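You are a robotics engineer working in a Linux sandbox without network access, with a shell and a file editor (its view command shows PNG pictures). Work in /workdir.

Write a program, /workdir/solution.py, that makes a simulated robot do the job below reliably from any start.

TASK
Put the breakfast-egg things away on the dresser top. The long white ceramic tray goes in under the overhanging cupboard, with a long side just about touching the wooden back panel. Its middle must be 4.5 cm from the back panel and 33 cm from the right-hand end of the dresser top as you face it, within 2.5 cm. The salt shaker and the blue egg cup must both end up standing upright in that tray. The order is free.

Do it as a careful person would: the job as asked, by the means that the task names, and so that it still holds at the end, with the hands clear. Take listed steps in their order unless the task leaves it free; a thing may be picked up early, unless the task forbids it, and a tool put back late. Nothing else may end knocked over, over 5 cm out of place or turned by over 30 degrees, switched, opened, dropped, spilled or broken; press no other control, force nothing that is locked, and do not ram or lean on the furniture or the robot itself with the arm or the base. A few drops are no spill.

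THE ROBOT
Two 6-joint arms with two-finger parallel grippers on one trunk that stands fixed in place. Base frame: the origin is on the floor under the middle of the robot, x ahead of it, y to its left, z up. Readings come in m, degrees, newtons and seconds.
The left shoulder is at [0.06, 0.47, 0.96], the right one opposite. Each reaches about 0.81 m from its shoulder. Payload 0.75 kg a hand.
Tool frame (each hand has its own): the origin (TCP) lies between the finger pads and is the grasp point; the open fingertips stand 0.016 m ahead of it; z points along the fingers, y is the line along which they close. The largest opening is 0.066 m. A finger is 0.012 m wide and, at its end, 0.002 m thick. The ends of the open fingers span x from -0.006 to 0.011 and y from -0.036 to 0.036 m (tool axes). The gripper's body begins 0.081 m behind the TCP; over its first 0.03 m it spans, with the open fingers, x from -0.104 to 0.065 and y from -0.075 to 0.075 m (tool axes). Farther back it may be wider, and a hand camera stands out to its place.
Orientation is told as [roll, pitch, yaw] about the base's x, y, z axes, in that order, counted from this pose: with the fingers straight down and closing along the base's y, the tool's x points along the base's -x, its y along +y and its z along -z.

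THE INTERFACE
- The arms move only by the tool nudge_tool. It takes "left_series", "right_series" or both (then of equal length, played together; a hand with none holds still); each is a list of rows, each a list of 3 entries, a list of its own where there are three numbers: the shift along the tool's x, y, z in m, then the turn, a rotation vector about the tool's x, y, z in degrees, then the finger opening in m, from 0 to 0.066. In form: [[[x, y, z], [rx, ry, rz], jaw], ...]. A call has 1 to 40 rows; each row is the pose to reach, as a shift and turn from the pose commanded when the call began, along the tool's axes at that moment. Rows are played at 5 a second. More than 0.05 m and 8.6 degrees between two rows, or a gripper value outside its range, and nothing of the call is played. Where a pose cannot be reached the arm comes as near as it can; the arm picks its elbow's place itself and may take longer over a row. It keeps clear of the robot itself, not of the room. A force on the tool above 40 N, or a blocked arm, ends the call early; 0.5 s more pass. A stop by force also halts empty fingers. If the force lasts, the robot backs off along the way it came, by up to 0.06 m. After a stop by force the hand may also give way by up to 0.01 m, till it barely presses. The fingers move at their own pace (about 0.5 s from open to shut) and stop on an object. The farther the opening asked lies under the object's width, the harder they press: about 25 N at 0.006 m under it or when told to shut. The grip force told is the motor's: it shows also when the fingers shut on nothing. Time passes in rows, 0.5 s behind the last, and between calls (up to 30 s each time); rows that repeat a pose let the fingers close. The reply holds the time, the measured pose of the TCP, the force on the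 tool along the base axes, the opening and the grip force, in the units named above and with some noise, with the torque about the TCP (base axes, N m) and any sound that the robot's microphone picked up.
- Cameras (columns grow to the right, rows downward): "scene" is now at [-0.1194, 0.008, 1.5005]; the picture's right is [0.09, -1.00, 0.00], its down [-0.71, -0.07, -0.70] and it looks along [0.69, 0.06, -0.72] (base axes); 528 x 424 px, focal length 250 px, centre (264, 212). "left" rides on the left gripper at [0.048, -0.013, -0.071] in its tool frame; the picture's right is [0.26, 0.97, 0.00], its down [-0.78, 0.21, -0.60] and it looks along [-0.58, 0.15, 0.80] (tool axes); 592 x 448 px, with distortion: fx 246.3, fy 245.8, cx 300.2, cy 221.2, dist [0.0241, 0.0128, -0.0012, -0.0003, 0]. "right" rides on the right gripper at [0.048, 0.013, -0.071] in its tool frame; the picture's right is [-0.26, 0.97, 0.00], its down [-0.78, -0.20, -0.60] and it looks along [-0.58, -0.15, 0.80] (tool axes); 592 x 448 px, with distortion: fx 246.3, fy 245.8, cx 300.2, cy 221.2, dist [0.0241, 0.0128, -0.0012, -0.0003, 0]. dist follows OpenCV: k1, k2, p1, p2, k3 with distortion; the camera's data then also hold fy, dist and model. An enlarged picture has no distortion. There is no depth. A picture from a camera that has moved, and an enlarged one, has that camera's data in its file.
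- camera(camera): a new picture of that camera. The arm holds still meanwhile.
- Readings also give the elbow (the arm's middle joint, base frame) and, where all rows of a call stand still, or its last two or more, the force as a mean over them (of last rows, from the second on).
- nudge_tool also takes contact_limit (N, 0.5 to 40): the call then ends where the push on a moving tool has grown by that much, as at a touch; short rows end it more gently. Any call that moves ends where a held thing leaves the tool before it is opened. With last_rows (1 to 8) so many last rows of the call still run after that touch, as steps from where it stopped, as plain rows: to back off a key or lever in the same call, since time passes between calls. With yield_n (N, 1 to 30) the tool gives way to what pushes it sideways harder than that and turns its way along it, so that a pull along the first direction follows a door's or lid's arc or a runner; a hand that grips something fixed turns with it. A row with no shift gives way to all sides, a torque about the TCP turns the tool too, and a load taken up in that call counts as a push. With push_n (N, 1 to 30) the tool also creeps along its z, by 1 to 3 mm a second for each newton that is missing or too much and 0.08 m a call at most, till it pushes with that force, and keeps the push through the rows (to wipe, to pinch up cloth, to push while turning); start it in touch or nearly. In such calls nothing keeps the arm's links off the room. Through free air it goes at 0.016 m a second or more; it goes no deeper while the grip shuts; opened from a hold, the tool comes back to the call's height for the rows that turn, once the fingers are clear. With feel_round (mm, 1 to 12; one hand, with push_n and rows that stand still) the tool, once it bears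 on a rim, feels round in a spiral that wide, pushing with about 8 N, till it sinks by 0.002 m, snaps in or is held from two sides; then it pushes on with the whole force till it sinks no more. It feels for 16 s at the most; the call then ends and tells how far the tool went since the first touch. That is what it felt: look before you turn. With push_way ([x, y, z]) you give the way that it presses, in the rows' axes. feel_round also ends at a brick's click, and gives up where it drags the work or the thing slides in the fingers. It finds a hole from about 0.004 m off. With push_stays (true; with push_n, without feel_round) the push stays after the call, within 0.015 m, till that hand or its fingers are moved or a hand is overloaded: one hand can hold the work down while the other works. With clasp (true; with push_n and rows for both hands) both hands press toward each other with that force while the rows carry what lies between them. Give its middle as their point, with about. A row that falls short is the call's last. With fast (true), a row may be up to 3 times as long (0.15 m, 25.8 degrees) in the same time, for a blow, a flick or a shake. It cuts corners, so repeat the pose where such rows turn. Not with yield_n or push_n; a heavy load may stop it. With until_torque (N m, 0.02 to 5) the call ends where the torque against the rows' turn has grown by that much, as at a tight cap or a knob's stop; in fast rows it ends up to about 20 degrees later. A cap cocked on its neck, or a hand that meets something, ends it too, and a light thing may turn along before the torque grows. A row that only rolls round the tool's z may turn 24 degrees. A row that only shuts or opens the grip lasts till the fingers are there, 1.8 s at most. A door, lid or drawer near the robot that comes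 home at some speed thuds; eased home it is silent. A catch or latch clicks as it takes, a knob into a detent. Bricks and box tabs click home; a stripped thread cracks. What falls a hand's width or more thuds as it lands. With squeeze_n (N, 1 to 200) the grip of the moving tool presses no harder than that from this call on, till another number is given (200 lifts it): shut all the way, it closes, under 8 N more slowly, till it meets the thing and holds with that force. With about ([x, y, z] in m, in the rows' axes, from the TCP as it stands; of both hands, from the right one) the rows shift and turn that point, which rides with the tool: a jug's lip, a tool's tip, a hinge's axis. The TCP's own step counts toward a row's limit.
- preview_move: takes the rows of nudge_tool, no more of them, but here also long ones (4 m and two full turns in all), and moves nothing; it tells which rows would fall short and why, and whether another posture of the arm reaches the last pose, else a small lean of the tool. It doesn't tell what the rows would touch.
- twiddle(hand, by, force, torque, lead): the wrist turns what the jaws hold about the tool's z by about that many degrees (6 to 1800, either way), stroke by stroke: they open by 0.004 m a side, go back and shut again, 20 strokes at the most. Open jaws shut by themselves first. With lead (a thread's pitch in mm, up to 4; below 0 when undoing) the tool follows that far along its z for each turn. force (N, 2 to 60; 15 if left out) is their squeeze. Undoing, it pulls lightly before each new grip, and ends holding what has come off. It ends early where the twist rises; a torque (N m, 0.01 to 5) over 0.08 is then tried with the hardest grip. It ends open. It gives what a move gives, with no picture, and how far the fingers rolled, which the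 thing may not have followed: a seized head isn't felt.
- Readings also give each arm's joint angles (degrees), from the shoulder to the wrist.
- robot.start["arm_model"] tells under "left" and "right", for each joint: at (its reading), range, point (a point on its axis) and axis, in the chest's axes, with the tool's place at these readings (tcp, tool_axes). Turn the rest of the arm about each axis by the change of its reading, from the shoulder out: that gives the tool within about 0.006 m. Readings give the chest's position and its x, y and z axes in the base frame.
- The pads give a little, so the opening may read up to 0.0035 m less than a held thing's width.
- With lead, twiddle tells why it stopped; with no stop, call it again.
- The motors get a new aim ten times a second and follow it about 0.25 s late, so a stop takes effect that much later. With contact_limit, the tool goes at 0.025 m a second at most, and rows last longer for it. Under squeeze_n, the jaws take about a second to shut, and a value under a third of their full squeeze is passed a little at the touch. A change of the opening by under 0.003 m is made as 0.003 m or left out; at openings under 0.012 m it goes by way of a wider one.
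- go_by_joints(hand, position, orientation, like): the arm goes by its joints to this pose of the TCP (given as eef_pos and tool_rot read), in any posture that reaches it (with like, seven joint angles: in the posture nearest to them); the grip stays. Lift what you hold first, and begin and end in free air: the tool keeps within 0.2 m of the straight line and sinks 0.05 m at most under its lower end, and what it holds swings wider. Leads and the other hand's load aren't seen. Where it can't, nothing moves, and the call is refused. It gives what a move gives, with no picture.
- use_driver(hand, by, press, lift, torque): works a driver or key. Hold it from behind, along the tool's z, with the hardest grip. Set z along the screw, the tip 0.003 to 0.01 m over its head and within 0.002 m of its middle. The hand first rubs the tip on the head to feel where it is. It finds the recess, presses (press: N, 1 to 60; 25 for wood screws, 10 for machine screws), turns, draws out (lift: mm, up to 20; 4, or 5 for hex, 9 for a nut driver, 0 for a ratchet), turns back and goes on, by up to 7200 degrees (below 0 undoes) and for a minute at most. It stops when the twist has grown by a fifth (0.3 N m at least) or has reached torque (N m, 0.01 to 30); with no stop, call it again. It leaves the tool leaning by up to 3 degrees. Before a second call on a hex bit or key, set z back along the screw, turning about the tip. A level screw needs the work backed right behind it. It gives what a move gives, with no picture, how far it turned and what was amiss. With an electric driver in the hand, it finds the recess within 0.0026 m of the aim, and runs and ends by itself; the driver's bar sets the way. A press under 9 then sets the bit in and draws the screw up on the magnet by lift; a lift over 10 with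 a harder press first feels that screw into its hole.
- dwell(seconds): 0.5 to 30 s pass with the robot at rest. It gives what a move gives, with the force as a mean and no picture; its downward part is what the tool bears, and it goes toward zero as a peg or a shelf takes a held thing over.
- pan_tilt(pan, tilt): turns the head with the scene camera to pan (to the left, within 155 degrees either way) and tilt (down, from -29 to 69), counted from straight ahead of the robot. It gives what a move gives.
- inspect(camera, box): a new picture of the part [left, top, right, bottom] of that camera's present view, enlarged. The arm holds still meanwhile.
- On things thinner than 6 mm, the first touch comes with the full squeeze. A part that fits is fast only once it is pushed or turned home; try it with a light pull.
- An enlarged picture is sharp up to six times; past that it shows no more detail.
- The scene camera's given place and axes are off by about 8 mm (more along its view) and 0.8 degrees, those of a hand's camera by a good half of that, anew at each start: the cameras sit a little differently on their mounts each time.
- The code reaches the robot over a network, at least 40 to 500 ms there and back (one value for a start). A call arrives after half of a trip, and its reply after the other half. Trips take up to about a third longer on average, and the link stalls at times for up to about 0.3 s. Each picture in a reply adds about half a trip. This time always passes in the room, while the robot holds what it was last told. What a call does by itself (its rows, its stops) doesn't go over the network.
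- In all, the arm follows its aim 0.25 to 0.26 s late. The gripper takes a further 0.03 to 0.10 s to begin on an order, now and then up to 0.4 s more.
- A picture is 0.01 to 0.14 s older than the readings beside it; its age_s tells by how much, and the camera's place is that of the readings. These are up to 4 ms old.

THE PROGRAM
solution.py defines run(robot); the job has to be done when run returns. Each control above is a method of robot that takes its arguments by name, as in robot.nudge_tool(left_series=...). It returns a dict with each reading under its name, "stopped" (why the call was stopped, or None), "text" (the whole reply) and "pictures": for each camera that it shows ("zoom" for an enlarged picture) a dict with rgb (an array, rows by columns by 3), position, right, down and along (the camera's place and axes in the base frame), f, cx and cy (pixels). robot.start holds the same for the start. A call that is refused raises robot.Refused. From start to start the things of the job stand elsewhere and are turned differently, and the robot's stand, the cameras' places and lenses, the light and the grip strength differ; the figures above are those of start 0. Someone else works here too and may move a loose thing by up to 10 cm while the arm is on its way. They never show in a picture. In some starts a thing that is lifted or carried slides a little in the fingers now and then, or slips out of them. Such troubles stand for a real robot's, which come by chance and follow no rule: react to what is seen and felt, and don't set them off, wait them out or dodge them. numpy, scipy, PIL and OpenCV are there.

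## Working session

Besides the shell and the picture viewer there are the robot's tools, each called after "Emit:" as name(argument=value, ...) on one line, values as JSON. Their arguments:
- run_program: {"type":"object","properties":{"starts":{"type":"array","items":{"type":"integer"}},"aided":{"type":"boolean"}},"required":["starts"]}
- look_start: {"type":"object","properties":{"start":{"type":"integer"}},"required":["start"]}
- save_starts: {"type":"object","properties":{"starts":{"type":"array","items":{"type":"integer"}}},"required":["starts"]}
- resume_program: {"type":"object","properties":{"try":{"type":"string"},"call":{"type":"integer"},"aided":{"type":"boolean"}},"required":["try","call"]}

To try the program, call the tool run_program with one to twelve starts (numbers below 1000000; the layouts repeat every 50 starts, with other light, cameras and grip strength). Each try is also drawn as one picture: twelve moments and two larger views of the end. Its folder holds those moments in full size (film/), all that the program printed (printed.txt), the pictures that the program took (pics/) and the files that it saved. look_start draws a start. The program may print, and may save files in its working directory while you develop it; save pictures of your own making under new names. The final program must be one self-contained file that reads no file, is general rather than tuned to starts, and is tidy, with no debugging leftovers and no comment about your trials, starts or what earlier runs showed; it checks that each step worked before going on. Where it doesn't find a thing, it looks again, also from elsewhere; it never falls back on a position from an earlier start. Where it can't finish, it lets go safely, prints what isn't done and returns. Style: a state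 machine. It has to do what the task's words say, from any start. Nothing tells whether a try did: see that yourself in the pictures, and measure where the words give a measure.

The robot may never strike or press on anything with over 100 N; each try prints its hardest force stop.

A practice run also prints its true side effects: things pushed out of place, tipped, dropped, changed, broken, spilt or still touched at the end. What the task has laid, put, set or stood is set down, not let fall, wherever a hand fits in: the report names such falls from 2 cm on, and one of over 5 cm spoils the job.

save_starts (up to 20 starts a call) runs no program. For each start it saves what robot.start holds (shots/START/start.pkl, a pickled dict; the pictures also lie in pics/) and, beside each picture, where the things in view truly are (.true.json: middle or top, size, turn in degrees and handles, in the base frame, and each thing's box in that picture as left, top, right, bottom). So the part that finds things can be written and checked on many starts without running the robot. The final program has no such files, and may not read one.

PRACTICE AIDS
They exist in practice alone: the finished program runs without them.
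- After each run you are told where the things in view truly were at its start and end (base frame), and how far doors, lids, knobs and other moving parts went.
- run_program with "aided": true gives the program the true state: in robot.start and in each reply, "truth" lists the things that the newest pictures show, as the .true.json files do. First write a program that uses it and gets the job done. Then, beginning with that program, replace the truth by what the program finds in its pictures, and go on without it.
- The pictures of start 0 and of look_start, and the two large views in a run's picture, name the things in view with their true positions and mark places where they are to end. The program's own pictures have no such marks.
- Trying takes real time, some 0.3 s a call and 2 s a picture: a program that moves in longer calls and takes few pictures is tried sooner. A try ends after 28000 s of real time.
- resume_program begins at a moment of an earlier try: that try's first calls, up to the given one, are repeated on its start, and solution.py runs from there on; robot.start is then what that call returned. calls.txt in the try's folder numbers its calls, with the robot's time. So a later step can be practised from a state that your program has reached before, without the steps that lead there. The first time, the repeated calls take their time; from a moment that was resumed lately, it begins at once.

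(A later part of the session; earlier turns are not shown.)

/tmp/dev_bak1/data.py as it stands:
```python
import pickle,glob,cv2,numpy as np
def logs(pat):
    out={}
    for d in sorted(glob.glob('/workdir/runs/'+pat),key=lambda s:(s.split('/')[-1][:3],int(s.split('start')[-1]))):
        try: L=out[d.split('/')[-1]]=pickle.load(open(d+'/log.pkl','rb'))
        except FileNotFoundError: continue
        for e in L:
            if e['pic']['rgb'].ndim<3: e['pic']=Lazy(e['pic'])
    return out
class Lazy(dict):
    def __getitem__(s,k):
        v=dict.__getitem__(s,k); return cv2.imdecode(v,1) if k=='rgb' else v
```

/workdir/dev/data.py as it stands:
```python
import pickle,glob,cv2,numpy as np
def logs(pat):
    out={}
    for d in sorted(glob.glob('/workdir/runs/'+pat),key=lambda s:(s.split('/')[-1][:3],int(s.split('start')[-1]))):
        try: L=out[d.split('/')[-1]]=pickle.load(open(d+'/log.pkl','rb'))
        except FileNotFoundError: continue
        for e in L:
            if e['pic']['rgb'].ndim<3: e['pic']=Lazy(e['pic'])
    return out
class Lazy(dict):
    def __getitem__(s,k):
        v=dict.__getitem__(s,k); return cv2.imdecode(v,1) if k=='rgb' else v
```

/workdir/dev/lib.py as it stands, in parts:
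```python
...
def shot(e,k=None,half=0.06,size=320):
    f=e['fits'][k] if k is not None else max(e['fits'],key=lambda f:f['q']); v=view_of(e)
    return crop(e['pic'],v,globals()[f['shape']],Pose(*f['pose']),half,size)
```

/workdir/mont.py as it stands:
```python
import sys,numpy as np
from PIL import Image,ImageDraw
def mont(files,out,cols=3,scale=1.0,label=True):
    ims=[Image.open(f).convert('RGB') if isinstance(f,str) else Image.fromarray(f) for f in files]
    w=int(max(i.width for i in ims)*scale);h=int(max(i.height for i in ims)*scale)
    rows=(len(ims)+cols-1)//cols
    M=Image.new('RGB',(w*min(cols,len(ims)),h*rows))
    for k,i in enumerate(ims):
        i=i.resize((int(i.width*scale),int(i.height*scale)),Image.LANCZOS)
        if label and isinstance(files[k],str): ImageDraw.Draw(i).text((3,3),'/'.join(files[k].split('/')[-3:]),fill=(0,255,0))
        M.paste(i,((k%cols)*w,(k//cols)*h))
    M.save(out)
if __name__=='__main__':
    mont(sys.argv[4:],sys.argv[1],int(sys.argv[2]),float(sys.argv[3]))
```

```bash
cd /workdir && cat dev/p5_eyes.py dev/tail.py dev/patch1.py
```

```text
# ---------------------------------------------------------------------------------------------
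# Looking with the head and the hands
# ---------------------------------------------------------------------------------------------

WORK_SPOT = np.array([0.53, 0.1, 0.92])
WIDE, CLOSE = 0.36, 0.13  # half the height of what an enlarged picture shows


def best_of(sightings):
    return max(sightings, key=lambda sighting: sighting.merit, default=None)


def is_seen(sighting, quality, shown=0.4):
    return sighting is not None and sighting.quality >= quality and sighting.shown >= shown


def resting_fit(view, thing, guess, spread):
    """Fit a thing that rests on something."""
    if thing is TRAY:
        return fit(view, thing.shape, guess, spread_of([spread, spread, 0.0005], [0.3, 0.3, 400 * spread]))
    turn = [1.5, 1.5, 0.1] if is_upright(guess) else [8, 8, 8]
    return fit(view, thing.shape, guess, spread_of([spread, spread, 0.001], turn), thing.grip_point)


def scan_top(view, scene, thing, tilt):
    """Sightings of a thing anywhere on the top, tilted by so many degrees."""
    step = 0.012 if thing is TRAY else 0.005
    places = top_grid(scene, step)
    places = places[view.pose.local(places)[:, 2] > 0.05]
    if 0 < tilt < 90:  # only the tray's wall can prop an item up
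        places = places[distance_from(TRAY, scene.poses[TRAY].local(places)) < thing.height]
    if thing is TRAY:
        yaws = range(-90, 90, 10)
    else:
        yaws = range(0, 360, 15) if tilt else [0]
        places[:, 2] = scene.support(places) + thing.radius * np.sin(np.radians(tilt))
    rots = [rot_z(np.radians(yaw)) @ rot_y(np.radians(tilt)) for yaw in yaws]
    return [resting_fit(view, thing, guess, 0.7 * step) for guess in scan(view, thing.shape, places, rots, step)]


def settled(scene, thing, pose):
    """A fitted pose, made level where the thing stands; the tray's y points to the left."""
    if thing is TRAY:
        return Pose(np.r_[pose.pos[:2], TOP], rot_z((yaw_of(pose) + np.pi / 2) % np.pi - np.pi / 2))
    if is_upright(pose):
        middle = pose.apply(thing.height / 2 * UP)
        return Pose(np.r_[middle[:2], scene.support(middle)], np.eye(3))
    axis = pose.rot[:, 2]
    return Pose(pose.pos, rot_z(np.arctan2(axis[1], axis[0])) @ rot_y(tilt_of(pose)))


def find_caddies(view, dresser):
    """The front right corner of the red caddies' row, in the dresser's frame."""
    places = np.mgrid[-TOP_DEPTH:0:0.005, 0.05:0.9:0.005, 0:1].transpose(1, 2, 3, 0)[:, :, 0]
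    redness = view.values("red", 1.0, view.pixels(dresser.apply(places)))
    red = ndimage.binary_opening(redness > np.nanmedian(redness) + 0.4, np.ones((7, 7)))
    return places[red][:, :2].min(axis=0) - 0.005 if red.any() else np.array([0.0, FAR])


class Eyes:
    """The cameras. The dresser shows how the head camera sits, the fingers how a hand's does."""

    def __init__(self, link, arms):
        self.link, self.arms = link, arms
        self.head_fix, self.mounts = ORIGIN, {}
        self.whole = None

    def turn_head(self, pan, tilt):
        self.link.call("pan_tilt", pan=pan, tilt=tilt)
        self.whole = self._whole_view("scene")

    def head_view(self, place, half):
        """An enlarged picture round a place, with the arms hidden."""
        size = np.array(self.whole.hidden.shape[::-1])
        reach = size * min(0.5, half / self.whole.pose.local(place)[2] * self.whole.focal[0] / size[1])
        middle = np.clip(self.whole.pixels(place), reach, size - reach)
        reply = self.link.call("inspect", camera="scene", box=np.r_[middle - reach, middle + reach].tolist())
        view = View(reply["pictures"]["zoom"])
        view.pose = view.pose.then(self.head_fix)
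        for arm in self.arms:
            centres, radii, _ = arm_spheres(arm, sampled([arm.pose()] * 2), arm.gap())
            view.hide_spheres(centres[0], radii + 0.008)
        return view

    def hand_view(self, arm):
        view = self._whole_view(arm.side)
        view.pose = arm.pose().then(self.mounts[arm.side])
        for finger in both_fingers(FINGER_CORNERS, arm.gap()):
            view.hide(arm.pose().apply(finger), 4)
        return view

    def _whole_view(self, camera):
        return View(self.link.call("camera", camera=camera)["pictures"][camera])

    def calibrate(self, arm):
        view = self._whole_view(arm.side)
        view.pose = arm.pose().inverse().then(view.pose)
        fingers = fit(view, fingers_shape(arm.gap()), ORIGIN, spread_of(0.007, 0.05))
        self.mounts[arm.side] = fingers.pose.inverse().then(view.pose) if is_seen(fingers, 0.3) else view.pose

    def find_dresser(self):
        self.head_fix = ORIGIN
        view = self.head_view(WORK_SPOT, WIDE)
        places = np.mgrid[0.62:0.92:0.006, -0.45:0.1:0.006, TOP:TOP + 1].reshape(3, -1).T
        guesses = scan(view, dresser_shape, places, rot_z(np.radians(range(-6, 7, 2))), 0.006)
        spread, middle = spread_of([0.012, 0.012, 0.008], [0.7, 0.7, 2]), np.array([-0.25, 0.3, 0])
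        rough = [fit(view, dresser_shape, guess, spread) for guess in guesses]
        sighting = best_of(fit(view, dresser_shape, each.pose, spread / 2) for each in rough)
        if not is_seen(sighting, 0.52):
            raise Setback("the dresser was not found")
        dresser = levelled(sighting.pose.then(ORIGIN.shifted(middle)), TOP).then(ORIGIN.shifted(-middle))
        camera = dresser.then(sighting.pose.inverse()).then(view.pose)
        self.head_fix, view.pose = view.pose.inverse().then(camera), camera
        return Scene(dresser, find_caddies(view, dresser), {})

    def close_look(self, thing, guess, spread):
        return resting_fit(self.head_view(guess.pos, CLOSE), thing, guess, spread)

    def locate(self, scene, thing):
        """A thing's pose, or None. It is looked for where it was, then all over the top."""
        sightings = []
        for guess in self._guesses(scene, thing):
            sighting = self.close_look(thing, guess, 0.007)
            sightings.append(replace(sighting, merit=sighting.merit + 0.05 * is_upright(sighting.pose)))
            if is_seen(sighting, thing.sure) and is_upright(sighting.pose):
                break
        best = best_of(sightings)
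        return settled(scene, thing, best.pose) if is_seen(best, thing.likely, 0.3) else None

    def _guesses(self, scene, thing):
        if thing in scene.poses:
            yield scene.poses[thing]
        view = self.head_view(WORK_SPOT, WIDE)
        for tilts in [[0]] if thing is TRAY else [[0], [90, 65] if TRAY in scene.poses else [90]]:
            rough = [sighting for tilt in tilts for sighting in scan_top(view, scene, thing, tilt)]
            yield from [sighting.pose for sighting in sorted(rough, key=lambda sighting: -sighting.merit)[:3]]

    def search_by_hand(self, scene, arm, things):
        """Enter in the scene those of the things that this hand's camera sees."""
        view = self.hand_view(arm)
        for thing, pose in scene.poses.items():
            self.align(arm, view, thing, pose)
        for thing in things:
            tilts = [0] if thing is TRAY else [0, 90]
            rough = [sighting for tilt in tilts for sighting in scan_top(view, scene, thing, tilt)]
            best = best_of(fit(view, thing.shape, each.pose, spread_of(0.005, 3.0)) for each in rough)
            if is_seen(best, thing.sure):
                scene.poses[thing] = settled(scene, thing, best.pose)

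    def moved_things(self, scene, things):
        """Those of the things whose place is in the head's view and no longer shows them."""
        view, moved = self.head_view(WORK_SPOT, WIDE), []
        for thing in things:
            sighting = resting_fit(view, thing, scene.poses[thing], 0.012 if thing is TRAY else 0.003)
            shift = sighting.pose.distance(scene.poses[thing])[0]
            if sighting.shown > 0.55 and (sighting.quality < thing.likely or shift > 0.012):
                moved.append(thing)
        return moved

    def align(self, arm, view, thing, pose):
        """Let the arm learn from where its camera sees a thing; tell whether the thing was there."""
        tool = arm.pose()
        doubt, pivot = arm.doubt_at(tool) + spread_of(0.002, 0.7) ** 2, pose.local(tool.pos)
        first = fit(view, thing.shape, pose, 1.5 * np.linalg.cholesky(doubt), pivot)
        sighting = best_of([first, fit(view, thing.shape, first.pose, 0.7 * np.linalg.cholesky(doubt), pivot)])
        step = tool.step_to(pose.then(sighting.pose.inverse()).then(tool))
        firmness = information(view, thing.shape, sighting.pose, tool.pos)
        surprise = step @ firmness @ np.linalg.solve(np.eye(6) + doubt @ firmness, step)
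        self.surprise = surprise #DEV
        if not is_seen(sighting, 0.75 * thing.likely, 0.15) or surprise > 18:
            return False
        arm.learn(step, firmness)
        view.pose = arm.pose().then(self.mounts[arm.side])
        return True

    @staticmethod
    def in_hand(arm, view, item, last):
        """A held item's pose in the tool's frame: the last one, unless another matches clearly better."""
        tool = arm.pose()
        spread = spread_of([0.004, 0.001, 0.004], [1, 4, 1], tool.rot)

        def fitted(slide, swing):
            guess = tool.then(Pose(np.zeros(3), rot_y(np.radians(swing)))).then(last).shifted(slide)
            sighting = fit(view, item.shape, guess, spread, guess.local(tool.pos))
            return replace(sighting, merit=sighting.merit - np.linalg.norm(slide) - 0.002 * abs(swing))

        slides = [*np.outer([0, 0.011, 0.022, 0.033], -UP), *np.outer([0.008, 0.016], tool.rot[:, 2])]
        best = best_of(fitted(slide, 0) for slide in slides)
        if not is_seen(best, item.likely):
            best = best_of([best, *(fitted(slide, swing) for slide in slides[::2] for swing in (-35, -17, 17, 35))])
        if is_seen(best, item.likely, 0.3) and best.merit > judge(view, item.shape, tool.then(last)).merit + 0.06:
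            return tool.inverse().then(best.pose)
        return last


# ---- development logging ----
import pickle as _pk, time as _time, traceback as _tb
_LOG, _TRUTH, _OUT = [], {}, []
_NM = {'tray': 'boiled potato dish', 'salt shaker': 'salt shaker', 'egg cup': 'egg cup'}
_J = [None]
def _say(*a):
    _OUT.append('%6.1f ' % _J[0].link.readings.get('time_s', 0) + ' '.join(str(x) for x in a))
def _mm(v): return '[' + ' '.join('%.1f' % x for x in 1000 * np.asarray(v)) + ']'
_call = Link.call
def _lcall(self, control, **a):
    r = _call(self, control, **a)
    for t in r.get('truth', []) or []: _TRUTH[t['name']] = t
    if control in ('camera', 'inspect'):
        j = _J[0]; pic = r['pictures'][a['camera'] if control == 'camera' else 'zoom']
        _LOG.append(dict(cam=a['camera'], tag=j._state, pic=pic, box=a.get('box'), truth=dict(_TRUTH), fits=[],
                         r={k: v for k, v in self.readings.items() if k not in ('pictures', 'arm_model', 'truth')}))
    elif r.get('stopped') or 'heard' in r['text'] or 'sound' in r['text'].lower():
        _say('REPLY', control, r.get('stopped'), [l for l in r['text'].split('\n') if 'sound' in l.lower() or 'heard' in l])
    return r
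Link.call = _lcall
_vinit = View.__init__
def _vi(self, picture):
    _vinit(self, picture); self._n = len(_LOG) - 1
View.__init__ = _vi
_fit = fit
def fit(view, shape, guess, *a, **k):
    s = _fit(view, shape, guess, *a, **k)
    by = [f.name for f in _tb.extract_stack(limit=6)][:-1]
    _LOG[view._n]['fits'].append(dict(shape=shape.__name__, by=by, cam=(view.pose.pos, view.pose.rot), guess=(guess.pos, guess.rot), pose=(s.pose.pos, s.pose.rot), q=s.quality, shown=s.shown))
    _LOG[view._n]['hidden'] = np.packbits(view.hidden)
    if 'scan_top' not in by and 'fitted' not in by and 'align' not in by and shape.__name__ != 'dresser_shape':
        who = [b for b in by if b in ('align', 'moved_things', 'locate', 'slide_to', 'calibrate', 'search_by_hand')]
        _say('  #%d' % view._n, who[-1] if who else by[-1], shape.__name__[:-6], 'q%.2f s%.2f' % (s.quality, s.shown), 'at', _mm(s.pose.pos), 'd', _mm(s.pose.pos - guess.pos), 'tilt%.0f yaw%.1f' % (np.degrees(tilt_of(s.pose)), np.degrees(yaw_of(s.pose))))
    return s
_inh = Eyes.in_hand
def _in_hand(arm, view, item, last):
    h = _inh(arm, view, item, last)
    q = max(f['q'] for f in _LOG[view._n]['fits'])
    _say('  #%d' % view._n, 'in_hand q%.2f' % q, 'gap%.1f' % (1000 * arm.gap()), 'same' if h is last else ('tcp in item ' + _mm(h.inverse().pos) + ' swing %.1f' % np.degrees(vector_of(h.rot @ last.rot.T))[1]))
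    return h
Eyes.in_hand = staticmethod(_in_hand)
_al = Eyes.align
def _align(self, arm, view, thing, pose):
    T = arm.pose(); ok = _al(self, arm, view, thing, pose); f = max(_LOG[view._n]['fits'][-2:], key=lambda f: f['q']); d = T.step_to(arm.pose())
    _say('  #%d' % view._n, 'align', thing.shape.__name__[:-6], 'q%.2f s%.2f chi%.1f' % (f['q'], f['shown'], self.surprise), _mm(d[:3]) + ' rot%.1f' % np.degrees(np.linalg.norm(d[3:])) if ok else 'REJECTED')
    return ok
Eyes.align = _align
_amove = Arm.move
def _move(self, *w, **k):
    try: _amove(self, *w, **k)
    finally:
        p = self.pose()
        _say('  move', self.side[0], _mm(w[-1].pos), 'err', _mm(p.pos - w[-1].pos), 'rot%.1f' % np.degrees(p.distance(w[-1])[1]), 'bend%.0f' % np.degrees(self._joints()[2]), 'F', self.reading('force'))
Arm.move = _move
def _wrap(name):
    f = getattr(Job, name)
    def g(self):
        self._state = name; t0 = _time.process_time(); _say(name.upper())
        try: r = f(self)
        except Setback as e:
            _say('SETBACK', e); raise
        if name == 'start': _say('  dresser', _mm(self.scene.dresser.pos), '%.2f' % np.degrees(yaw_of(self.scene.dresser)), 'q%.2f' % max(f['q'] for f in _LOG[-1]['fits']), 'caddies', _mm(self.scene.caddies))
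        if name in ('survey', 'release', 'search'):
            o = np.array([0.765, _TRUTH['dresser top']['top'][1] - 0.6225, 0.89]) if 'dresser top' in _TRUTH else None
            for t, p in self.scene.poses.items() if name != 'release' else []:
                tr = _TRUTH.get(_NM[t.name]); c = self.scene.dresser.local(p.apply(t.height / 2 * UP))
                _say('  =', t.name, _mm(c), 'tilt%.0f yaw%.1f' % (np.degrees(tilt_of(p)), np.degrees(yaw_of(p) - yaw_of(self.scene.dresser))), *(['err', _mm(c - (np.array(tr['centre']) - o)), 'trueyaw', tr['yaw']] if tr and o is not None else []))
        if name in ('choose', 'reroute') and self.move:
            m = self.move; t = m.tools(); z = t[0].rot[:, 2]; z2 = t[-1].rot[:, 2]
            _say('  PLAN %s/%s p%.0f az%.0f>%.0f n%d' % (m.thing.name, m.arm.side[0], np.degrees(np.arcsin(-z[2])), np.degrees(np.arctan2(z[1], z[0])), np.degrees(np.arctan2(z2[1], z2[0])), len(t)), _mm(m.route[-1].pos), 'c%.1f cpu%.0f' % (m.cost, _time.process_time() - t0))
        return r
    setattr(Job, name, g)
for _s in State:
    if _s is not State.END: _wrap(_s.name.lower())
def run(robot):
    _J[0] = j = Job(robot)
    for t in robot.start.get('truth', []) or []: _TRUTH[t['name']] = t
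    try: j.run()
    finally:
        open('dev.txt', 'w').write('\n'.join(_OUT) + '\n')
        for e in _LOG: e['pic'] = dict(e['pic'], rgb=cv2.imencode('.png', np.ascontiguousarray(e['pic']['rgb']))[1])
        _pk.dump(_LOG, open('log.pkl', 'wb'))
_loc = Eyes.locate
def _locate(self, scene, thing):
    if thing is not TRAY and thing in scene.poses:
        self.head_view(WORK_SPOT, WIDE)
        s = self.close_look(thing, scene.poses[thing], 0.007)
        tr = _TRUTH[_NM[thing.name]]; o = np.array([0.765, _TRUTH['dresser top']['top'][1] - 0.6225, 0.89])
        if abs(tr['centre'][2] - thing.height / 2 - 0.8925) < 0.0035 and (thing is SHAKER or tr['centre'][2] > 0.9155):
            p = scene.dresser.apply(np.array(tr['centre']) - o) - thing.height / 2 * UP
            return Pose(p, np.eye(3))
    return _loc(self, scene, thing)
Eyes.locate = _locate
MOST_SETBACKS = 5
```

```bash
cd /workdir && cat dev/p2_vision.py dev/p3_shapes.py
```

```text
# ---------------------------------------------------------------------------------------------
# Pictures: a thing is found by laying the edges of its shape over the edges in a picture
# ---------------------------------------------------------------------------------------------

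@dataclass
class Edge:
    """A line on a thing. Seen along it, the layer is higher on the left.

    An edge of the layer "lines" only has to run along a line in the picture, however faint.
    """

    line: np.ndarray
    layer: str = "pale"
    weight: float = 1.0

    def length(self):
        return np.linalg.norm(np.diff(self.line, axis=0), axis=1).sum()


def resampled(line, step):
    """Evenly spaced points of a line, and its direction at each."""
    run = np.r_[0, np.cumsum(np.linalg.norm(np.diff(line, axis=0), axis=1))]
    marks = np.linspace(0, run[-1], max(2, int(run[-1] / step) + 1))
    points = np.column_stack([np.interp(marks, run, values) for values in line.T])
    return (points[1:] + points[:-1]) / 2, np.diff(points, axis=0)


def line_field(grey):
    """On each crest of the gradient, its direction as a doubled angle, so that its sign drops out."""
    smooth = cv2.GaussianBlur(grey, (0, 0), 0.8)
    dx, dy = cv2.Sobel(smooth, -1, 1, 0), cv2.Sobel(smooth, -1, 0, 1)
    crests = cv2.Canny((8 * dx).astype(np.int16), (8 * dy).astype(np.int16), 40, 40, L2gradient=True) > 0
    return np.dstack([dx**2 - dy**2, 2 * dx * dy]) * (crests / (dx**2 + dy**2 + 600))[..., None]


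class View:
    """A picture with its camera. Hidden pixels count neither for nor against a thing."""

    def __init__(self, picture):
        self.pose = Pose(np.array(picture["position"], float),
                         np.column_stack([picture[axis] for axis in ("right", "down", "along")]))
        self.focal = np.array([picture["f"], picture.get("fy", picture["f"])])
        self.centre = np.array([picture["cx"], picture["cy"]]) - 0.5
        rgb = picture["rgb"].astype(np.float32)
        self.hidden = np.zeros(rgb.shape[:2], np.uint8)
        if picture.get("dist") is not None:
            matrix = np.vstack([np.column_stack([np.diag(self.focal), self.centre]), UP])
            maps = cv2.initUndistortRectifyMap(matrix, np.array(picture["dist"], float), None, matrix,
                                               rgb.shape[1::-1], cv2.CV_32FC1)
            rgb = cv2.remap(rgb, *maps, cv2.INTER_CUBIC, borderMode=cv2.BORDER_REPLICATE).clip(0, 255)
            self.hidden = cv2.remap(self.hidden, *maps, cv2.INTER_NEAREST, borderValue=1)
        red, green, _ = np.log(rgb + 15).transpose(2, 0, 1)
        self.layers = {"pale": green, "dark": -red, "red": red - green,
                       "blue": (rgb[..., 2] - rgb[..., 0]) / 60, "lines": line_field(rgb[..., 2])}
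        self.blurred = {}

    def pixels(self, points):
        return self._through_lens(self.pose.local(points))

    def _through_lens(self, points):
        return points[..., :2] / np.maximum(points[..., 2:], 1e-3) * self.focal + self.centre

    def hide(self, points, margin=0):
        """Hide the convex body with these corners, and a margin of pixels round it."""
        hull = cv2.convexHull(np.clip(self.pixels(points), -2e4, 2e4).astype(np.int32))
        cv2.fillConvexPoly(self.hidden, hull, 1)
        cv2.polylines(self.hidden, [hull], True, 1, 2 * margin + 1)
        self.blurred.clear()

    def hide_spheres(self, centres, radii):
        for centre, radius in zip(centres, radii):
            if self.pose.local(centre)[2] > radius:
                cv2.circle(self.hidden, self.pixels(centre).astype(int).tolist(),
                           int(radius / self.pose.local(centre)[2] * self.focal[0]), 1, -1)
        self.blurred.clear()

    def values(self, layer, blur, pixels):
        if (layer, blur) not in self.blurred:
            shown = 1 - self.hidden.astype(np.float32)
            total = cv2.GaussianBlur((self.layers[layer].T * shown.T).T, (0, 0), blur)
            weight = np.where(self.hidden, np.nan, cv2.GaussianBlur(shown, (0, 0), blur))
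            self.blurred[layer, blur] = np.ascontiguousarray((total.T / weight.T).T)
        return cv2.remap(self.blurred[layer, blur], pixels.astype(np.float32), None, cv2.INTER_LINEAR,
                         borderValue=(np.nan, np.nan))

    def match(self, layer, reach, left, right):
        """How well, from -1 to 1, the picture shows an edge between these pixels."""
        if layer == "lines":
            along, across = np.moveaxis(self.values(layer, 0.6 * reach, (left + right) / 2), -1, 0)
            x, y = np.moveaxis(unit(left - right), -1, 0)
            return np.tanh(1.5 * reach * (along * (x**2 - y**2) + across * 2 * x * y))
        contrast = self.values(layer, 0.5 * reach, left) - self.values(layer, 0.5 * reach, right)
        return contrast / (np.abs(contrast) + 0.3)

    def scorer(self, shape, pose, reach, count=120):
        """A function that tells, for a stack of poses near this one, how well each bit of edge shows.

        The picture is compared reach pixels to either side of the edge.
        """
        eye = pose.local(self.pose.pos)
        edges = shape(eye)
        step = sum(edge.weight * edge.length() for edge in edges) / count
        sides = {}
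        for edge in edges:
            points, along = resampled(edge.line, step / edge.weight)
            rays = points - eye
            left = unit(np.cross(along, rays)) * np.linalg.norm(rays, axis=1)[:, None] * reach / self.focal[0]
            sides.setdefault(edge.layer, []).append([points + left, points - left])
        sides = {layer: np.vstack(np.hstack(pairs)) for layer, pairs in sides.items()}

        def score(poses):
            turns = (self.pose.rot.T @ poses.rot).transpose(0, 2, 1)
            matches = []
            for layer, points in sides.items():
                pixels = self._through_lens(points @ turns + self.pose.local(poses.pos)[:, None])
                matches.append(self.match(layer, reach, *np.split(pixels, 2, axis=1)))
            return np.hstack(matches)

        return score

    def pixel_size(self, place):
        return np.linalg.norm(place - self.pose.pos) / self.focal[0]


@dataclass
class Sighting:
    pose: Pose
    quality: float  # how well the visible edges match, up to 1
    shown: float  # the share of the edges that is in view
    merit: float  # both in one figure, to rank sightings by


def mean_score(scores):
    return np.where(np.isnan(scores), 0.15, scores).mean(axis=1)


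def spread_of(shift, turn, axes=np.eye(3)):
    """Six steps that tell how far a thing may shift along the axes and turn (degrees) about them."""
    return block_diag(axes * shift, axes * np.radians(turn))


def fit(view, shape, guess, spread, pivot=np.zeros(3)):
    """The best pose near a guess, given how far it may shift and turn about a point of its frame.

    A cloud of trial poses is drawn together round its best members, on ever sharper pictures.
    """
    random = np.random.default_rng(0)

    def poses_of(trials):
        steps = trials @ spread.T
        rots = rot_of(steps[..., 3:]) @ guess.rot
        return Pose(guess.apply(pivot) + steps[..., :3] - rots @ pivot, rots)

    play = np.linalg.norm(poses_of(np.eye(6)).pos - guess.pos, 2)
    first_reach = np.clip(0.4 * play / view.pixel_size(guess.pos), 2, 8)
    mean, covariance, count = np.zeros(6), np.eye(6), 1500
    for reach in np.geomspace(first_reach, 1.5, 4).round(1):
        score = view.scorer(shape, poses_of(mean), reach)
        for _ in range(4):
            trials = mean + random.standard_normal((count, 6)) @ np.linalg.cholesky(covariance).T
            merit = mean_score(score(poses_of(trials))) - 0.004 * (trials**2).sum(axis=1)
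            elite = trials[np.argsort(-merit)[:25]]
            mean, count = elite.mean(axis=0), 250
            covariance = 1.2 * np.cov(elite.T) + 0.1 * covariance + 1e-6 * np.eye(6)
    return judge(view, shape, poses_of(mean))


def judge(view, shape, pose):
    scores = view.scorer(shape, pose, 2.0)(Pose(pose.pos[None], pose.rot[None]))
    seen = scores[~np.isnan(scores)]
    return Sighting(pose, seen.mean() if len(seen) else 0.0, len(seen) / scores.size, mean_score(scores)[0])


def information(view, shape, pose, pivot):
    """How firmly the edges in view fix a thing's shift and its turn about a place (an inverse covariance)."""
    lines = [resampled(pose.apply(edge.line), 0.003) for edge in shape(pose.local(view.pose.pos))]
    points, along = np.hstack(lines)
    across = unit(np.cross(along, points - view.pose.pos))
    shown = ~np.isnan(view.values("pale", 1.0, view.pixels(points)[None])[0])
    rows = np.hstack([across, np.cross(points - pivot, across)])[shown]
    return rows.T @ rows / 0.004**2


def scan(view, shape, places, rots, step):
    """The best few of these places and turns for a shape, well apart from each other."""
    tiles = np.unique(np.floor((places - places.min(axis=0)) / (25 * step)), axis=0, return_inverse=True)[1].ravel()
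    merits = np.empty((len(places), len(rots)))
    for tile, (index, rot) in itertools.product(range(tiles.max() + 1), enumerate(rots)):
        here = places[tiles == tile]
        reach = max(2, round(0.6 * step / view.pixel_size(here.mean(axis=0))))
        score = view.scorer(shape, Pose(here.mean(axis=0), rot), reach, 60)
        merits[tiles == tile, index] = mean_score(score(Pose(here, rot[None])))
    merit, poses = merits.max(axis=1), []
    while len(poses) < 3 and merit.max() > 0:
        best = merit.argmax()
        poses.append(Pose(places[best], rots[merits[best].argmax()]))
        merit[np.linalg.norm(places - places[best], axis=1) < 0.025] = 0
    return poses


# ---------------------------------------------------------------------------------------------
# Shapes: each gives the edges that show from an eye, in the thing's own frame
# ---------------------------------------------------------------------------------------------

TOP = 0.89
TRAY_HALF = np.array([0.0425, 0.1])
TRAY_HEIGHT, TRAY_FLOOR, TRAY_WALL = 0.025, 0.005, 0.0045
SALT_PROFILE = np.array([[0.0179, 0.0048], [0.0171, 0.0342], [0.0165, 0.0537]])
CAP_PROFILE = np.array([[0.0163, 0.069], [0.0163, 0.08]])
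CUP_PROFILE = np.array([[0.02, 0.0], [0.0082, 0.0122], [0.0203, 0.034], [0.0229, 0.052]])
CUP_MOUTH = (0.0203, 0.0517)
FINGER_EDGE = np.array([[0.0134, 0.0157, -0.013], [0.0082, 0.0004, 0.016], [-0.0017, 0.0, 0.016],
                        [-0.0185, 0.0047, -0.03]])
FINGER_CORNERS = np.array([*FINGER_EDGE, [0.026, 0.028, -0.036], [0.03, 0.0, -0.05], [-0.03, 0.006, -0.06],
                           [0.03, 0.04, -0.06]])


def lathe_outline(profile, eye):
    """The outline of a round body whose profile lists radius and height."""
    radius, height = profile.T
    away = np.hypot(eye[0], eye[1])
    corners = np.arctan2(np.r_[height, height] - eye[2], away + np.r_[radius, -radius])
    angle = corners.min() + np.ptp(corners) * (1 - np.cos(np.linspace(0, np.pi, 50))) / 2
    length = np.hypot(away, eye[2] - height.mean()) + np.linspace(-0.045, 0.045, 400)
    x, z = away - np.outer(np.cos(angle), length), eye[2] + np.outer(np.sin(angle), length)
    square = np.interp(z, height, radius, 0, 0) ** 2 - x**2
    widest = np.arange(len(angle)), np.argmax(square / length**2, axis=1)
    half = np.column_stack([x[widest], np.sqrt(np.abs(square[widest])), z[widest]])[square[widest] > 0]
    return np.vstack([half[::-1] * [1, -1, 1], half]) @ rot_z(np.arctan2(eye[1], eye[0])).T


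def round_line(eye, radius, height, angle):
    """Points of a round body, at angles counted from the side that faces the eye."""
    angle = angle + np.arctan2(eye[1], eye[0])
    return np.column_stack(np.broadcast_arrays(radius * np.cos(angle), radius * np.sin(angle), height))


def cup_shape(eye):
    """Its outline looks the same when it lies with its foot to the eye; the mouth tells them apart."""
    outline = lathe_outline(CUP_PROFILE, eye)
    end = CUP_MOUTH if eye[2] > CUP_MOUTH[1] / 2 else CUP_PROFILE[0]
    return [Edge(outline, "blue"), Edge(outline, "lines", 0.5),
            Edge(round_line(eye, *end, np.linspace(-1.2, 1.2, 11)), "lines", 3)]


def shaker_shape(eye):
    """The sides of the salt and the cap, the rings round them, and the dark line round the salt."""
    grazing = np.arccos(min(1.0, 0.018 / np.hypot(eye[0], eye[1])))
    sides = [round_line(eye, *profile.T, side * grazing) for profile in (SALT_PROFILE, CAP_PROFILE) for side in (1, -1)]
    rings = [round_line(eye, *ring, np.linspace(-1.3, 1.3, 11)) for ring in (*SALT_PROFILE, *CAP_PROFILE)]
    dark_line = [Edge(rings[1] + 0.0006 * UP), Edge(rings[1][::-1] - 0.0006 * UP)]
    return [Edge(line, "lines") for line in sides + rings] + dark_line


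def tray_ring(inset, height, corner=0.008):
    angle = np.concatenate([np.linspace(0, np.pi / 2, 5) + quarter * np.pi / 2 for quarter in range(4)])
    outward = np.column_stack([np.cos(angle), np.sin(angle)])
    signs = np.repeat([[1, 1], [-1, 1], [-1, -1], [1, -1]], 5, axis=0)
    ring = signs * (TRAY_HALF - corner) + outward * (corner - inset)
    return np.column_stack([ring, np.full(len(ring), height)]), outward


def tray_shape(eye):
    rim, outward = tray_ring(0.0, TRAY_HEIGHT - 0.0015)
    foot = tray_ring(0.0005, 0.0025)[0]
    facing = ((eye - rim)[:, :2] * outward).sum(axis=1) > 0
    outline = np.where(facing[:, None], foot, rim)
    return [Edge(np.vstack([outline, outline[:1]]))]


def both_fingers(points, gap):
    left = points + [0, gap / 2, 0]
    return left, left * [1, -1, 1]


def fingers_shape(gap):
    left, right = both_fingers(FINGER_EDGE, gap)
    return lambda eye: [Edge(left, "dark"), Edge(right[::-1], "dark")]


def dresser_shape(eye):
    """The origin is the back right corner of the top; x points into the back panel."""
    lines = [[[-0.16, 0.005, 0], [-0.38, 0.005, 0]],  # the right-hand end of the top
             [[-0.178, 0.0245, 0.3], [-0.178, 0.0245, 0.03]],  # both front edges of the side panel
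             [[-0.178, 0.0415, 0.3], [-0.178, 0.0415, 0.03]],
             [[0, 0.45, 0], [0, 0.05, 0]],  # the foot of the back panel
             [[-0.4355, 0.02, 0], [-0.4355, 0.45, 0]],  # both sides of the gleam on the front edge
             [[-0.4415, 0.45, 0], [-0.4415, 0.02, 0]]]
    return [Edge(np.array(line)) for line in lines]
```

```bash
cd /workdir && cat res.py; grep -n -B22 -A12 "SETBACK" runs/013_start15/dev.txt | cut -c1-190
```

```text
import sys,glob,re
for d in sorted(glob.glob('/workdir/runs/%s*'%sys.argv[1]),key=lambda s:int(s.split('start')[-1])):
    try: T=open(d+'/dev.txt').read().split('\n')
    except FileNotFoundError: print(d,'no trace'); continue
    out=[]; X='\n'.join(T)
    for l in T:
        m=re.search(r'PLAN (\S+).*?/(\w) p(\d+)',l)
        if m: out.append('%s/%s%s'%(m.group(1)[:3],m.group(2),m.group(3)))
        for w in('CONFIRM','REROUTE','SEARCH','SETBACK','REJECTED'):
            if w in l: out.append(w)
    q=lambda pat:min([float(x) for x in re.findall(pat+r' q(\S+)',X)],default=0)
    F=max(sum(float(x)**2 for x in m.split(','))**.5 for m in re.findall(r'F \[(.*)\]',X))
    end=re.findall(r'= (\w+).*?\[(\S+) (\S+) \S+\] tilt(\d+) yaw(\S+)',X)[-3:]; tr=[e for e in end if e[0]=='tray']
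    rel=' '.join('%s(%.0f,%.0f)'%(e[0][:3],float(e[1])-float(tr[0][1]),float(e[2])-float(tr[0][2])) for e in end if e[0]!='tray') if tr else ''
    print(d.split('/')[-1][4:],' '.join(out),'| q t%.2f s%.2f c%.2f h%.2f cal%.2f chi%.0f F%.0f'%(q('align tray'),q('align shaker'),q('align cup'),q('in_hand'),q('calibrate <l'),max(map(float,re.findall(r'chi(\S+)',X)),default=0),F),'|',tr and 'tray(%s,%s,%s)'%(tr[0][1],tr[0][2],tr[0][4]),rel,T[-2].split()[0])
86- 131.5 SURVEY
87- 131.5   #35 locate tray q0.77 s1.00 at [443.5 106.6 890.0] d [-0.1 -0.1 -0.0] tilt0 yaw-0.4
88- 131.5   #36 locate shaker q0.44 s1.00 at [446.4 132.3 894.8] d [2.6 -0.4 -0.2] tilt1 yaw-11.5
89- 131.5   #37 locate cup q0.68 s1.00 at [570.8 -84.1 890.1] d [-1.0 0.1 0.1] tilt2 yaw-0.0
90- 131.5   = tray [-321.6 262.3 12.5] tilt0 yaw-0.1
91- 131.5   = salt shaker [-319.9 287.8 49.0] tilt0 yaw0.3
92- 131.5   = egg cup [-192.5 72.1 26.0] tilt0 yaw0.3
93- 131.5 CHOOSE
94- 131.5   PLAN egg cup/r p42 az-8>39 n4 [443.2 50.6 895.0] c4.8 cpu10
95- 131.5 APPROACH
96- 147.0   move r [477.1 -70.9 1015.0] err [1.0 0.1 -0.8] rot0.2 bend57 F [-12.1, -16.8, -2.7]
97- 147.0   #38 align cup q0.67 s1.00 chi1.6 [-6.7 18.1 0.1] rot2.3
98- 147.0   #39 moved_things tray q0.78 s1.00 at [441.7 106.6 889.9] d [-1.8 -0.0 -0.1] tilt0 yaw0.9
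99- 147.0   #39 moved_things cup q0.00 s0.00 at [571.7 -84.2 890.0] d [0.0 -0.0 0.0] tilt0 yaw-0.0
100- 149.2   move r [477.1 -70.9 1015.0] err [-0.7 -2.2 -1.3] rot0.7 bend58 F [6.7, 10.3, -2.9]
101- 149.2   #40 align cup q0.66 s1.00 chi0.7 [0.0 -0.4 1.2] rot0.8
102- 152.7   move r [531.2 -78.5 965.8] err [0.8 0.8 0.6] rot0.5 bend54 F [-14.2, -16.1, -0.3]
103- 152.7   #41 align cup q0.52 s1.00 chi0.4 [-0.4 1.7 -0.3] rot0.5
104- 155.6   move r [571.7 -84.2 929.0] err [1.0 -0.7 -0.7] rot0.4 bend49 F [-16.1, -16.1, 0.1]
105- 155.6   #42 align cup q0.43 s1.00 chi0.8 [0.9 -0.7 -0.6] rot0.2
106- 155.6 GRIP
107- 158.1 REPLY nudge_tool stopped in row 1 (right hand): the force on the tool passed its limit at 40 N (the readings are from after the stop); the commanded pose is now the measured one [
108: 158.9 SETBACK the right arm was stopped in row 1 (right hand): the force on the tool passed its limit at 40 N (the readings are from after the stop); the commanded pose is now the measu
109- 158.9 RECOVER
110- 164.1   move r [473.4 -71.9 1015.0] err [-0.9 0.6 -2.1] rot0.4 bend58 F [11.6, 15.2, -1.3]
111- 168.7   move r [260.0 -420.0 1080.0] err [-0.4 0.4 0.4] rot0.4 bend107 F [10.0, 3.7, 5.0]
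112- 168.7 SURVEY
113- 168.7   #43 locate tray q0.77 s1.00 at [443.4 106.5 889.9] d [-0.2 -0.1 -0.1] tilt0 yaw-0.4
114- 168.7   #44 locate shaker q0.47 s1.00 at [446.3 132.2 894.8] d [1.1 0.2 -0.2] tilt1 yaw0.0
115- 168.7   #45 locate cup q0.67 s1.00 at [571.0 -85.3 890.2] d [-0.7 -1.1 0.2] tilt2 yaw-0.0
116- 168.7   = tray [-321.8 262.1 12.5] tilt0 yaw-0.1
117- 168.7   = salt shaker [-320.0 287.7 49.0] tilt0 yaw0.3
118- 168.7   = egg cup [-192.3 70.8 26.0] tilt0 yaw0.3
119- 168.7 CHOOSE
120- 168.7   PLAN egg cup/r p27 az-8>24 n4 [443.0 50.5 895.0] c6.1 cpu10
```

```bash
cd /workdir && grep -n -B10 -A22 "SETBACK" runs/013_start7/dev.txt | cut -c1-170;  grep -n -B10 -A22 "SETBACK" runs/013_start19/dev.txt | cut -c1-170; ls runs/013_start19
```

```text
66-  69.8   = egg cup [-242.9 134.1 26.0] tilt0 yaw-0.2
67-  69.8 CHOOSE
68-  69.8   PLAN egg cup/r p34 az11>47 n4 [394.1 150.8 895.0] c2.1 cpu1
69-  69.8 APPROACH
70-  75.7   move r [393.0 -99.2 1015.0] err [-0.8 1.1 -1.8] rot0.4 bend93 F [0.8, 3.3, 6.2]
71-  75.7   #30 align cup q0.59 s1.00 chi1.1 [2.2 2.4 2.6] rot3.5
72-  75.7   #31 moved_things tray q0.82 s1.00 at [394.6 207.3 890.0] d [0.8 0.5 0.0] tilt0 yaw-0.4
73-  75.7   #31 moved_things cup q0.70 s0.52 at [519.7 -75.6 890.2] d [1.4 -0.1 0.2] tilt0 yaw-0.0
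74-  80.5   move r [473.5 -84.0 959.8] err [2.6 0.3 1.2] rot0.4 bend84 F [-11.0, -12.6, 0.2]
75-  80.5   #32 align cup q0.21 s1.00 chi16.9 REJECTED
76:  80.5 SETBACK the hand does not see the egg cup where it was
77-  80.5 RECOVER
78-  85.2   move r [397.2 -98.2 1015.0] err [-0.7 -1.2 -0.9] rot0.2 bend94 F [8.9, 13.4, -1.8]
79-  89.3   move r [260.0 -420.0 1080.0] err [-0.2 0.4 0.6] rot0.3 bend107 F [1.1, 2.5, -7.9]
80-  89.3 SURVEY
81-  89.3   #33 locate tray q0.81 s1.00 at [393.6 206.8 890.1] d [-0.2 0.0 0.1] tilt0 yaw0.4
82-  89.3   #34 locate shaker q0.46 s1.00 at [392.1 230.9 895.1] d [1.3 0.4 0.1] tilt1 yaw0.1
83-  89.3   #35 locate cup q0.06 s1.00 at [516.7 -59.3 889.8] d [-1.6 16.2 -0.2] tilt1 yaw0.0
84-  89.3   #37 locate cup q0.71 s1.00 at [583.7 -38.8 889.6] d [0.2 0.3 -0.1] tilt3 yaw-0.0
85-  89.3   = tray [-366.4 416.9 12.5] tilt0 yaw0.1
86-  89.3   = salt shaker [-368.8 440.6 49.0] tilt0 yaw-0.2
87-  89.3   = egg cup [-176.2 170.4 26.0] tilt0 yaw-0.2
88-  89.3 CHOOSE
89-  89.3   PLAN egg cup/r p34 az24>47 n4 [394.0 150.8 895.0] c2.1 cpu1
90-  89.3 APPROACH
91-  96.4   move r [468.8 -91.5 1015.0] err [1.3 -1.5 1.1] rot0.1 bend88 F [-9.9, -11.0, -0.1]
92-  96.4   #38 align cup q0.60 s1.00 chi1.8 [2.4 3.8 -1.3] rot4.4
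93-  96.4   #39 moved_things tray q0.82 s1.00 at [394.7 207.2 890.0] d [1.1 0.4 0.0] tilt0 yaw-0.3
94-  96.4   #39 moved_things cup q0.69 s0.75 at [584.2 -38.7 890.1] d [-0.7 0.1 0.1] tilt1 yaw-0.0
95-  99.0   move r [468.8 -91.5 1015.0] err [0.5 -0.4 -0.9] rot0.3 bend89 F [9.7, 13.7, -0.9]
96-  99.0   #40 align cup q0.60 s1.00 chi0.4 [0.1 -0.4 -0.8] rot0.4
97- 103.4   move r [543.4 -57.7 959.8] err [-0.3 -0.8 -1.1] rot0.5 bend73 F [-13.2, -13.0, 0.5]
98- 103.4   #41 align cup q0.62 s1.00 chi1.6 [-1.5 4.2 2.3] rot1.4
68-  84.9   move r [402.7 -62.3 1015.0] err [-0.8 1.9 -2.4] rot0.4 bend54 F [1.5, 5.0, 4.6]
69-  84.9   #29 align cup q0.55 s1.00 chi1.4 [-8.3 16.9 -1.4] rot2.5
70-  84.9   #30 moved_things tray q0.79 s0.64 at [569.1 97.3 890.0] d [0.6 2.6 0.0] tilt0 yaw0.3
71-  84.9   #30 moved_things cup q0.60 s1.00 at [553.9 -136.1 890.3] d [-0.5 0.1 0.3] tilt2 yaw-0.0
72-  87.6   move r [402.7 -62.3 1015.0] err [0.4 -1.7 1.2] rot0.1 bend56 F [8.8, 23.5, -0.7]
73-  87.6   #31 align cup q0.53 s1.00 chi0.8 [-1.9 -1.6 1.1] rot0.5
74-  93.1   move r [510.4 -114.8 954.0] err [1.5 0.5 0.5] rot0.5 bend59 F [-12.8, -15.3, 1.2]
75-  93.1   #32 align cup q0.47 s1.00 chi1.1 [-2.5 -1.4 -0.6] rot0.8
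76-  96.3   move r [554.4 -136.2 929.0] err [0.7 0.1 0.6] rot0.4 bend55 F [-16.4, -16.6, 1.5]
77-  96.3   #33 align cup q0.26 s1.00 chi3.0 REJECTED
78:  96.3 SETBACK the hand does not see the egg cup where it was
79-  96.3 RECOVER
80- 102.7   move r [404.9 -63.5 1015.0] err [-0.6 0.6 -0.1] rot0.5 bend53 F [0.0, -1.5, -8.7]
81- 107.0   move r [260.0 -420.0 1080.0] err [0.3 0.2 0.4] rot0.3 bend106 F [1.7, 1.8, -8.6]
82- 107.0 SURVEY
83- 107.0   #34 locate tray q0.79 s1.00 at [568.9 95.0 890.1] d [0.4 0.3 0.1] tilt0 yaw-0.1
84- 107.0   #35 locate shaker q0.47 s1.00 at [569.9 120.2 894.8] d [0.3 0.5 -0.2] tilt1 yaw-0.2
85- 107.0   #36 locate cup q0.67 s1.00 at [553.3 -136.1 890.3] d [-1.1 0.1 0.3] tilt2 yaw0.0
86- 107.0   = tray [-186.9 304.2 12.5] tilt0 yaw-0.3
87- 107.0   = salt shaker [-186.2 328.7 49.0] tilt0 yaw-0.2
88- 107.0   = egg cup [-202.2 73.0 26.0] tilt0 yaw-0.2
89- 107.0 CHOOSE
90- 107.0   PLAN tray/l p52 az-90>-90 n2 [471.1 15.4 890.0] c1.4 cpu8
91- 107.0 APPROACH
92- 122.3   move l [529.0 237.3 1015.0] err [0.6 0.9 -0.8] rot0.3 bend53 F [-20.2, 4.8, -5.0]
93- 122.3   #37 align tray q0.81 s0.79 chi4.3 [1.0 -3.9 0.9] rot2.1
94- 122.3   #38 moved_things tray q0.81 s1.00 at [568.6 95.0 890.0] d [-0.4 0.0 0.0] tilt0 yaw0.2
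95- 122.3   #38 moved_things cup q0.70 s1.00 at [553.7 -136.7 890.1] d [-0.7 -0.4 0.1] tilt2 yaw-0.0
96- 126.2   move l [528.9 196.9 963.3] err [1.2 1.0 -0.2] rot0.3 bend57 F [3.0, -0.4, 6.6]
97- 126.2   #39 align tray q0.76 s0.71 chi1.2 [0.4 0.1 -0.5] rot0.3
98- 129.4   move l [528.8 163.0 920.0] err [0.1 -0.2 -0.7] rot0.4 bend57 F [-16.7, 8.1, 0.7]
99- 129.4   #40 align tray q0.56 s0.56 chi1.0 [-0.4 0.1 -0.9] rot0.2
100- 129.4 GRIP
calls.txt
dev.txt
film
film.png
log.pkl
pics
printed.txt
solution.py
```

```bash
cd /workdir && cat dev/lib.py; cat runs/013_start15/printed.txt | tail -20; grep -n "15[3-9]\.[0-9]" runs/013_start15/calls.txt | cut -c1-400
```

```text
import os
for _f in ('p0_head','p1_arm','p2_vision','p3_shapes','p4_plan','p5_eyes','p6_job'):
    exec(compile(open('/workdir/dev/%s.py'%_f).read(),_f,'exec'))
import sys; sys.path[:0]=['/workdir/dev','/workdir']
from data import logs
from mont import mont
NAMES={'salt':'salt shaker','cup':'egg cup','tray':'boiled potato dish'}
def true_pose(e,n):
    t=e['truth'][NAMES[n]]; c=np.array(t['centre']); return Pose(c-UP*t['size'][2]/2, rot_z(np.radians(t['yaw'])) if n=='tray' else np.eye(3))
def tool_pose(e,side=None):
    side=side or e['cam']; r=e['r']
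    return Pose(np.array(r[side+'_eef_pos'],float),Rotation.from_euler('xyz',r[side+'_tool_rot'],degrees=True).as_matrix()@FINGERS_DOWN)
def undist(pic):
    rgb=np.ascontiguousarray(pic['rgb'])
    if pic.get('dist') is None: return rgb.copy()
    K=np.array([[pic['f'],0,pic['cx']-.5],[0,pic['fy'],pic['cy']-.5],[0,0,1]]); return cv2.undistort(rgb,K,np.array(pic['dist'],float))
def draw(im,view,shape,pose,col=(0,255,0),s=1):
    for ed in shape(pose.local(view.pose.pos)):
        p,_=resampled(ed.line,0.002); 
        for u,v in view.pixels(pose.apply(p)):
            if abs(u)<5000 and abs(v)<5000: cv2.circle(im,(int(round((u+.5)*s-.5)),int(round((v+.5)*s-.5))),0 if s==1 else 1,col,-1)
    return im
def crop(pic,view,shape,pose,half,size=300,mid=None):
    im=undist(pic); c=view.pixels(pose.apply(np.array(mid if mid is not None else [0,0,0.03])))
    w=half/view.pixel_size(pose.pos); s=size/2/w
    M=np.array([[s,0,size/2-s*c[0]],[0,s,size/2-s*c[1]]]); out=cv2.warpAffine(im,M,(size,size),flags=cv2.INTER_CUBIC)
    out=(255*(out/255.)**0.75).astype(np.uint8)
    for ed in shape(pose.local(view.pose.pos)):
        p,_=resampled(ed.line,half/18)
        for u,v in view.pixels(pose.apply(p))*s+M[:,2]:
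            if abs(u)<5000 and abs(v)<5000: cv2.circle(out,(int(round(u)),int(round(v))),1,(0,255,0),-1)
    return out

I3=Pose(np.zeros(3),np.eye(3))
def mounts(L):
    M={}
    for h in('left','right'):
        es=[e for e in L if e['tag']=='finger' and e['cam']==h]
        if not es: continue
        e=es[0]; v=View(e['pic']); v.pose=tool_pose(e).inverse().then(v.pose)
        s=fit(v,fingers_shape(e['r'][h+'_finger_gap']),I3,0.007,0.05); M[h]=s.pose.inverse().then(v.pose); M[h+'s']=s
    return M
def hand_view(e,M,margin=4):
    v=View(e['pic'])
    if e['cam']!='scene':
        T=tool_pose(e); v.pose=T.then(M[e['cam']])
        for f in both_fingers(FINGER_CORNERS,e['r'][e['cam']+'_finger_gap']): v.hide(T.apply(f),margin)
    return v

SHAPES={'salt':shaker_shape,'cup':cup_shape,'tray':tray_shape}
def true_camera(L):
    from scipy.optimize import least_squares
    obs=[]
    for t in SHAPES:
        e=[e for e in L if e['tag']=='z'+t][0]; v=View(e['pic']); p=true_pose(e,t)
        s=fit(v,SHAPES[t],p,[0.012,0.012,0.003 if t=='tray' else 0.0002],[0.3,0.3,1])
        for q in ([[a*.0425,b*.1,.012] for a in(-1,1) for b in(-1,1)] if t=='tray' else [[0,0,.026]]*2):
            obs.append((p.apply(np.array(q)),unit(v.pose.local(s.pose.apply(np.array(q))))))
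    P,R=map(np.array,zip(*obs)); c0=v.pose
    cam=lambda d:Pose(c0.pos+d[:3]*0.008,rot_of(d[3:]*0.012)@c0.rot)
    r=least_squares(lambda d:np.r_[((unit(cam(d).local(P))-R)/0.0007).ravel(),d],np.zeros(6))
    return cam(r.x),r

def grid(xs,ys,step,z):
    g=np.mgrid[xs[0]:xs[1]:step,ys[0]:ys[1]:step].reshape(2,-1).T; return np.column_stack([g,np.full(len(g),z)])

SH={'cup_shape':cup_shape,'shaker_shape':shaker_shape,'tray_shape':tray_shape}
def view_of(e,hide=False):
    v=View(e['pic'])
    if e['fits']: v.pose=Pose(*e['fits'][0]['cam'])
    if hide and 'hidden' in e: v.hidden=np.unpackbits(e['hidden'])[:v.hidden.size].reshape(v.hidden.shape)
    return v
def shot(e,k=None,half=0.06,size=320):
    f=e['fits'][k] if k is not None else max(e['fits'],key=lambda f:f['q']); v=view_of(e)
    return crop(e['pic'],v,globals()[f['shape']],Pose(*f['pose']),half,size)
GRIP: the right arm was stopped in row 1 (right hand): the force on the tool passed its limit at 40 N (the readings are from after the stop); the commanded pose is now the measured one
The tray is in its place, with the salt shaker and the egg cup standing in it.
77:77 155.6 s nudge_tool
78:78 155.7 s camera
79:79 157.3 s nudge_tool
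80:80 158.1 s nudge_tool
81:81 158.9 s go_by_joints
```

```bash
cd /workdir/dev && cat data.py && cat > v1.py <<'E'
from lib import *
import pickle
def load(d):
    L=pickle.load(open('/workdir/runs/%s/log.pkl'%d,'rb'))
    for e in L: e['pic']=dict(e['pic'],rgb=cv2.imdecode(e['pic']['rgb'],cv2.IMREAD_UNCHANGED))
    return L
if __name__=='__main__':
    ims=[]
    for d,n in (('013_start19',33),('013_start19',32),('013_start15',42)):
        e=load(d)[n]; ims.append(shot(e,half=0.05,size=400)); print([ (round(f['q'],2),round(f['shown'],2)) for f in e['fits']])
    cv2.imwrite('/workdir/m.png',np.hstack(ims)[...,::-1])
E
python v1.py
```

```text
import pickle,glob,cv2,numpy as np
def logs(pat):
    out={}
    for d in sorted(glob.glob('/workdir/runs/'+pat),key=lambda s:(s.split('/')[-1][:3],int(s.split('start')[-1]))):
        try: L=out[d.split('/')[-1]]=pickle.load(open(d+'/log.pkl','rb'))
        except FileNotFoundError: continue
        for e in L:
            if e['pic']['rgb'].ndim<3: e['pic']=Lazy(e['pic'])
    return out
class Lazy(dict):
    def __getitem__(s,k):
        v=dict.__getitem__(s,k); return cv2.imdecode(v,1) if k=='rgb' else v
[(np.float64(0.26), 1.0), (np.float64(0.25), 1.0)]
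[(np.float64(0.46), 1.0), (np.float64(0.47), 1.0)]
[(np.float64(0.43), 1.0), (np.float64(0.43), 1.0)]
```

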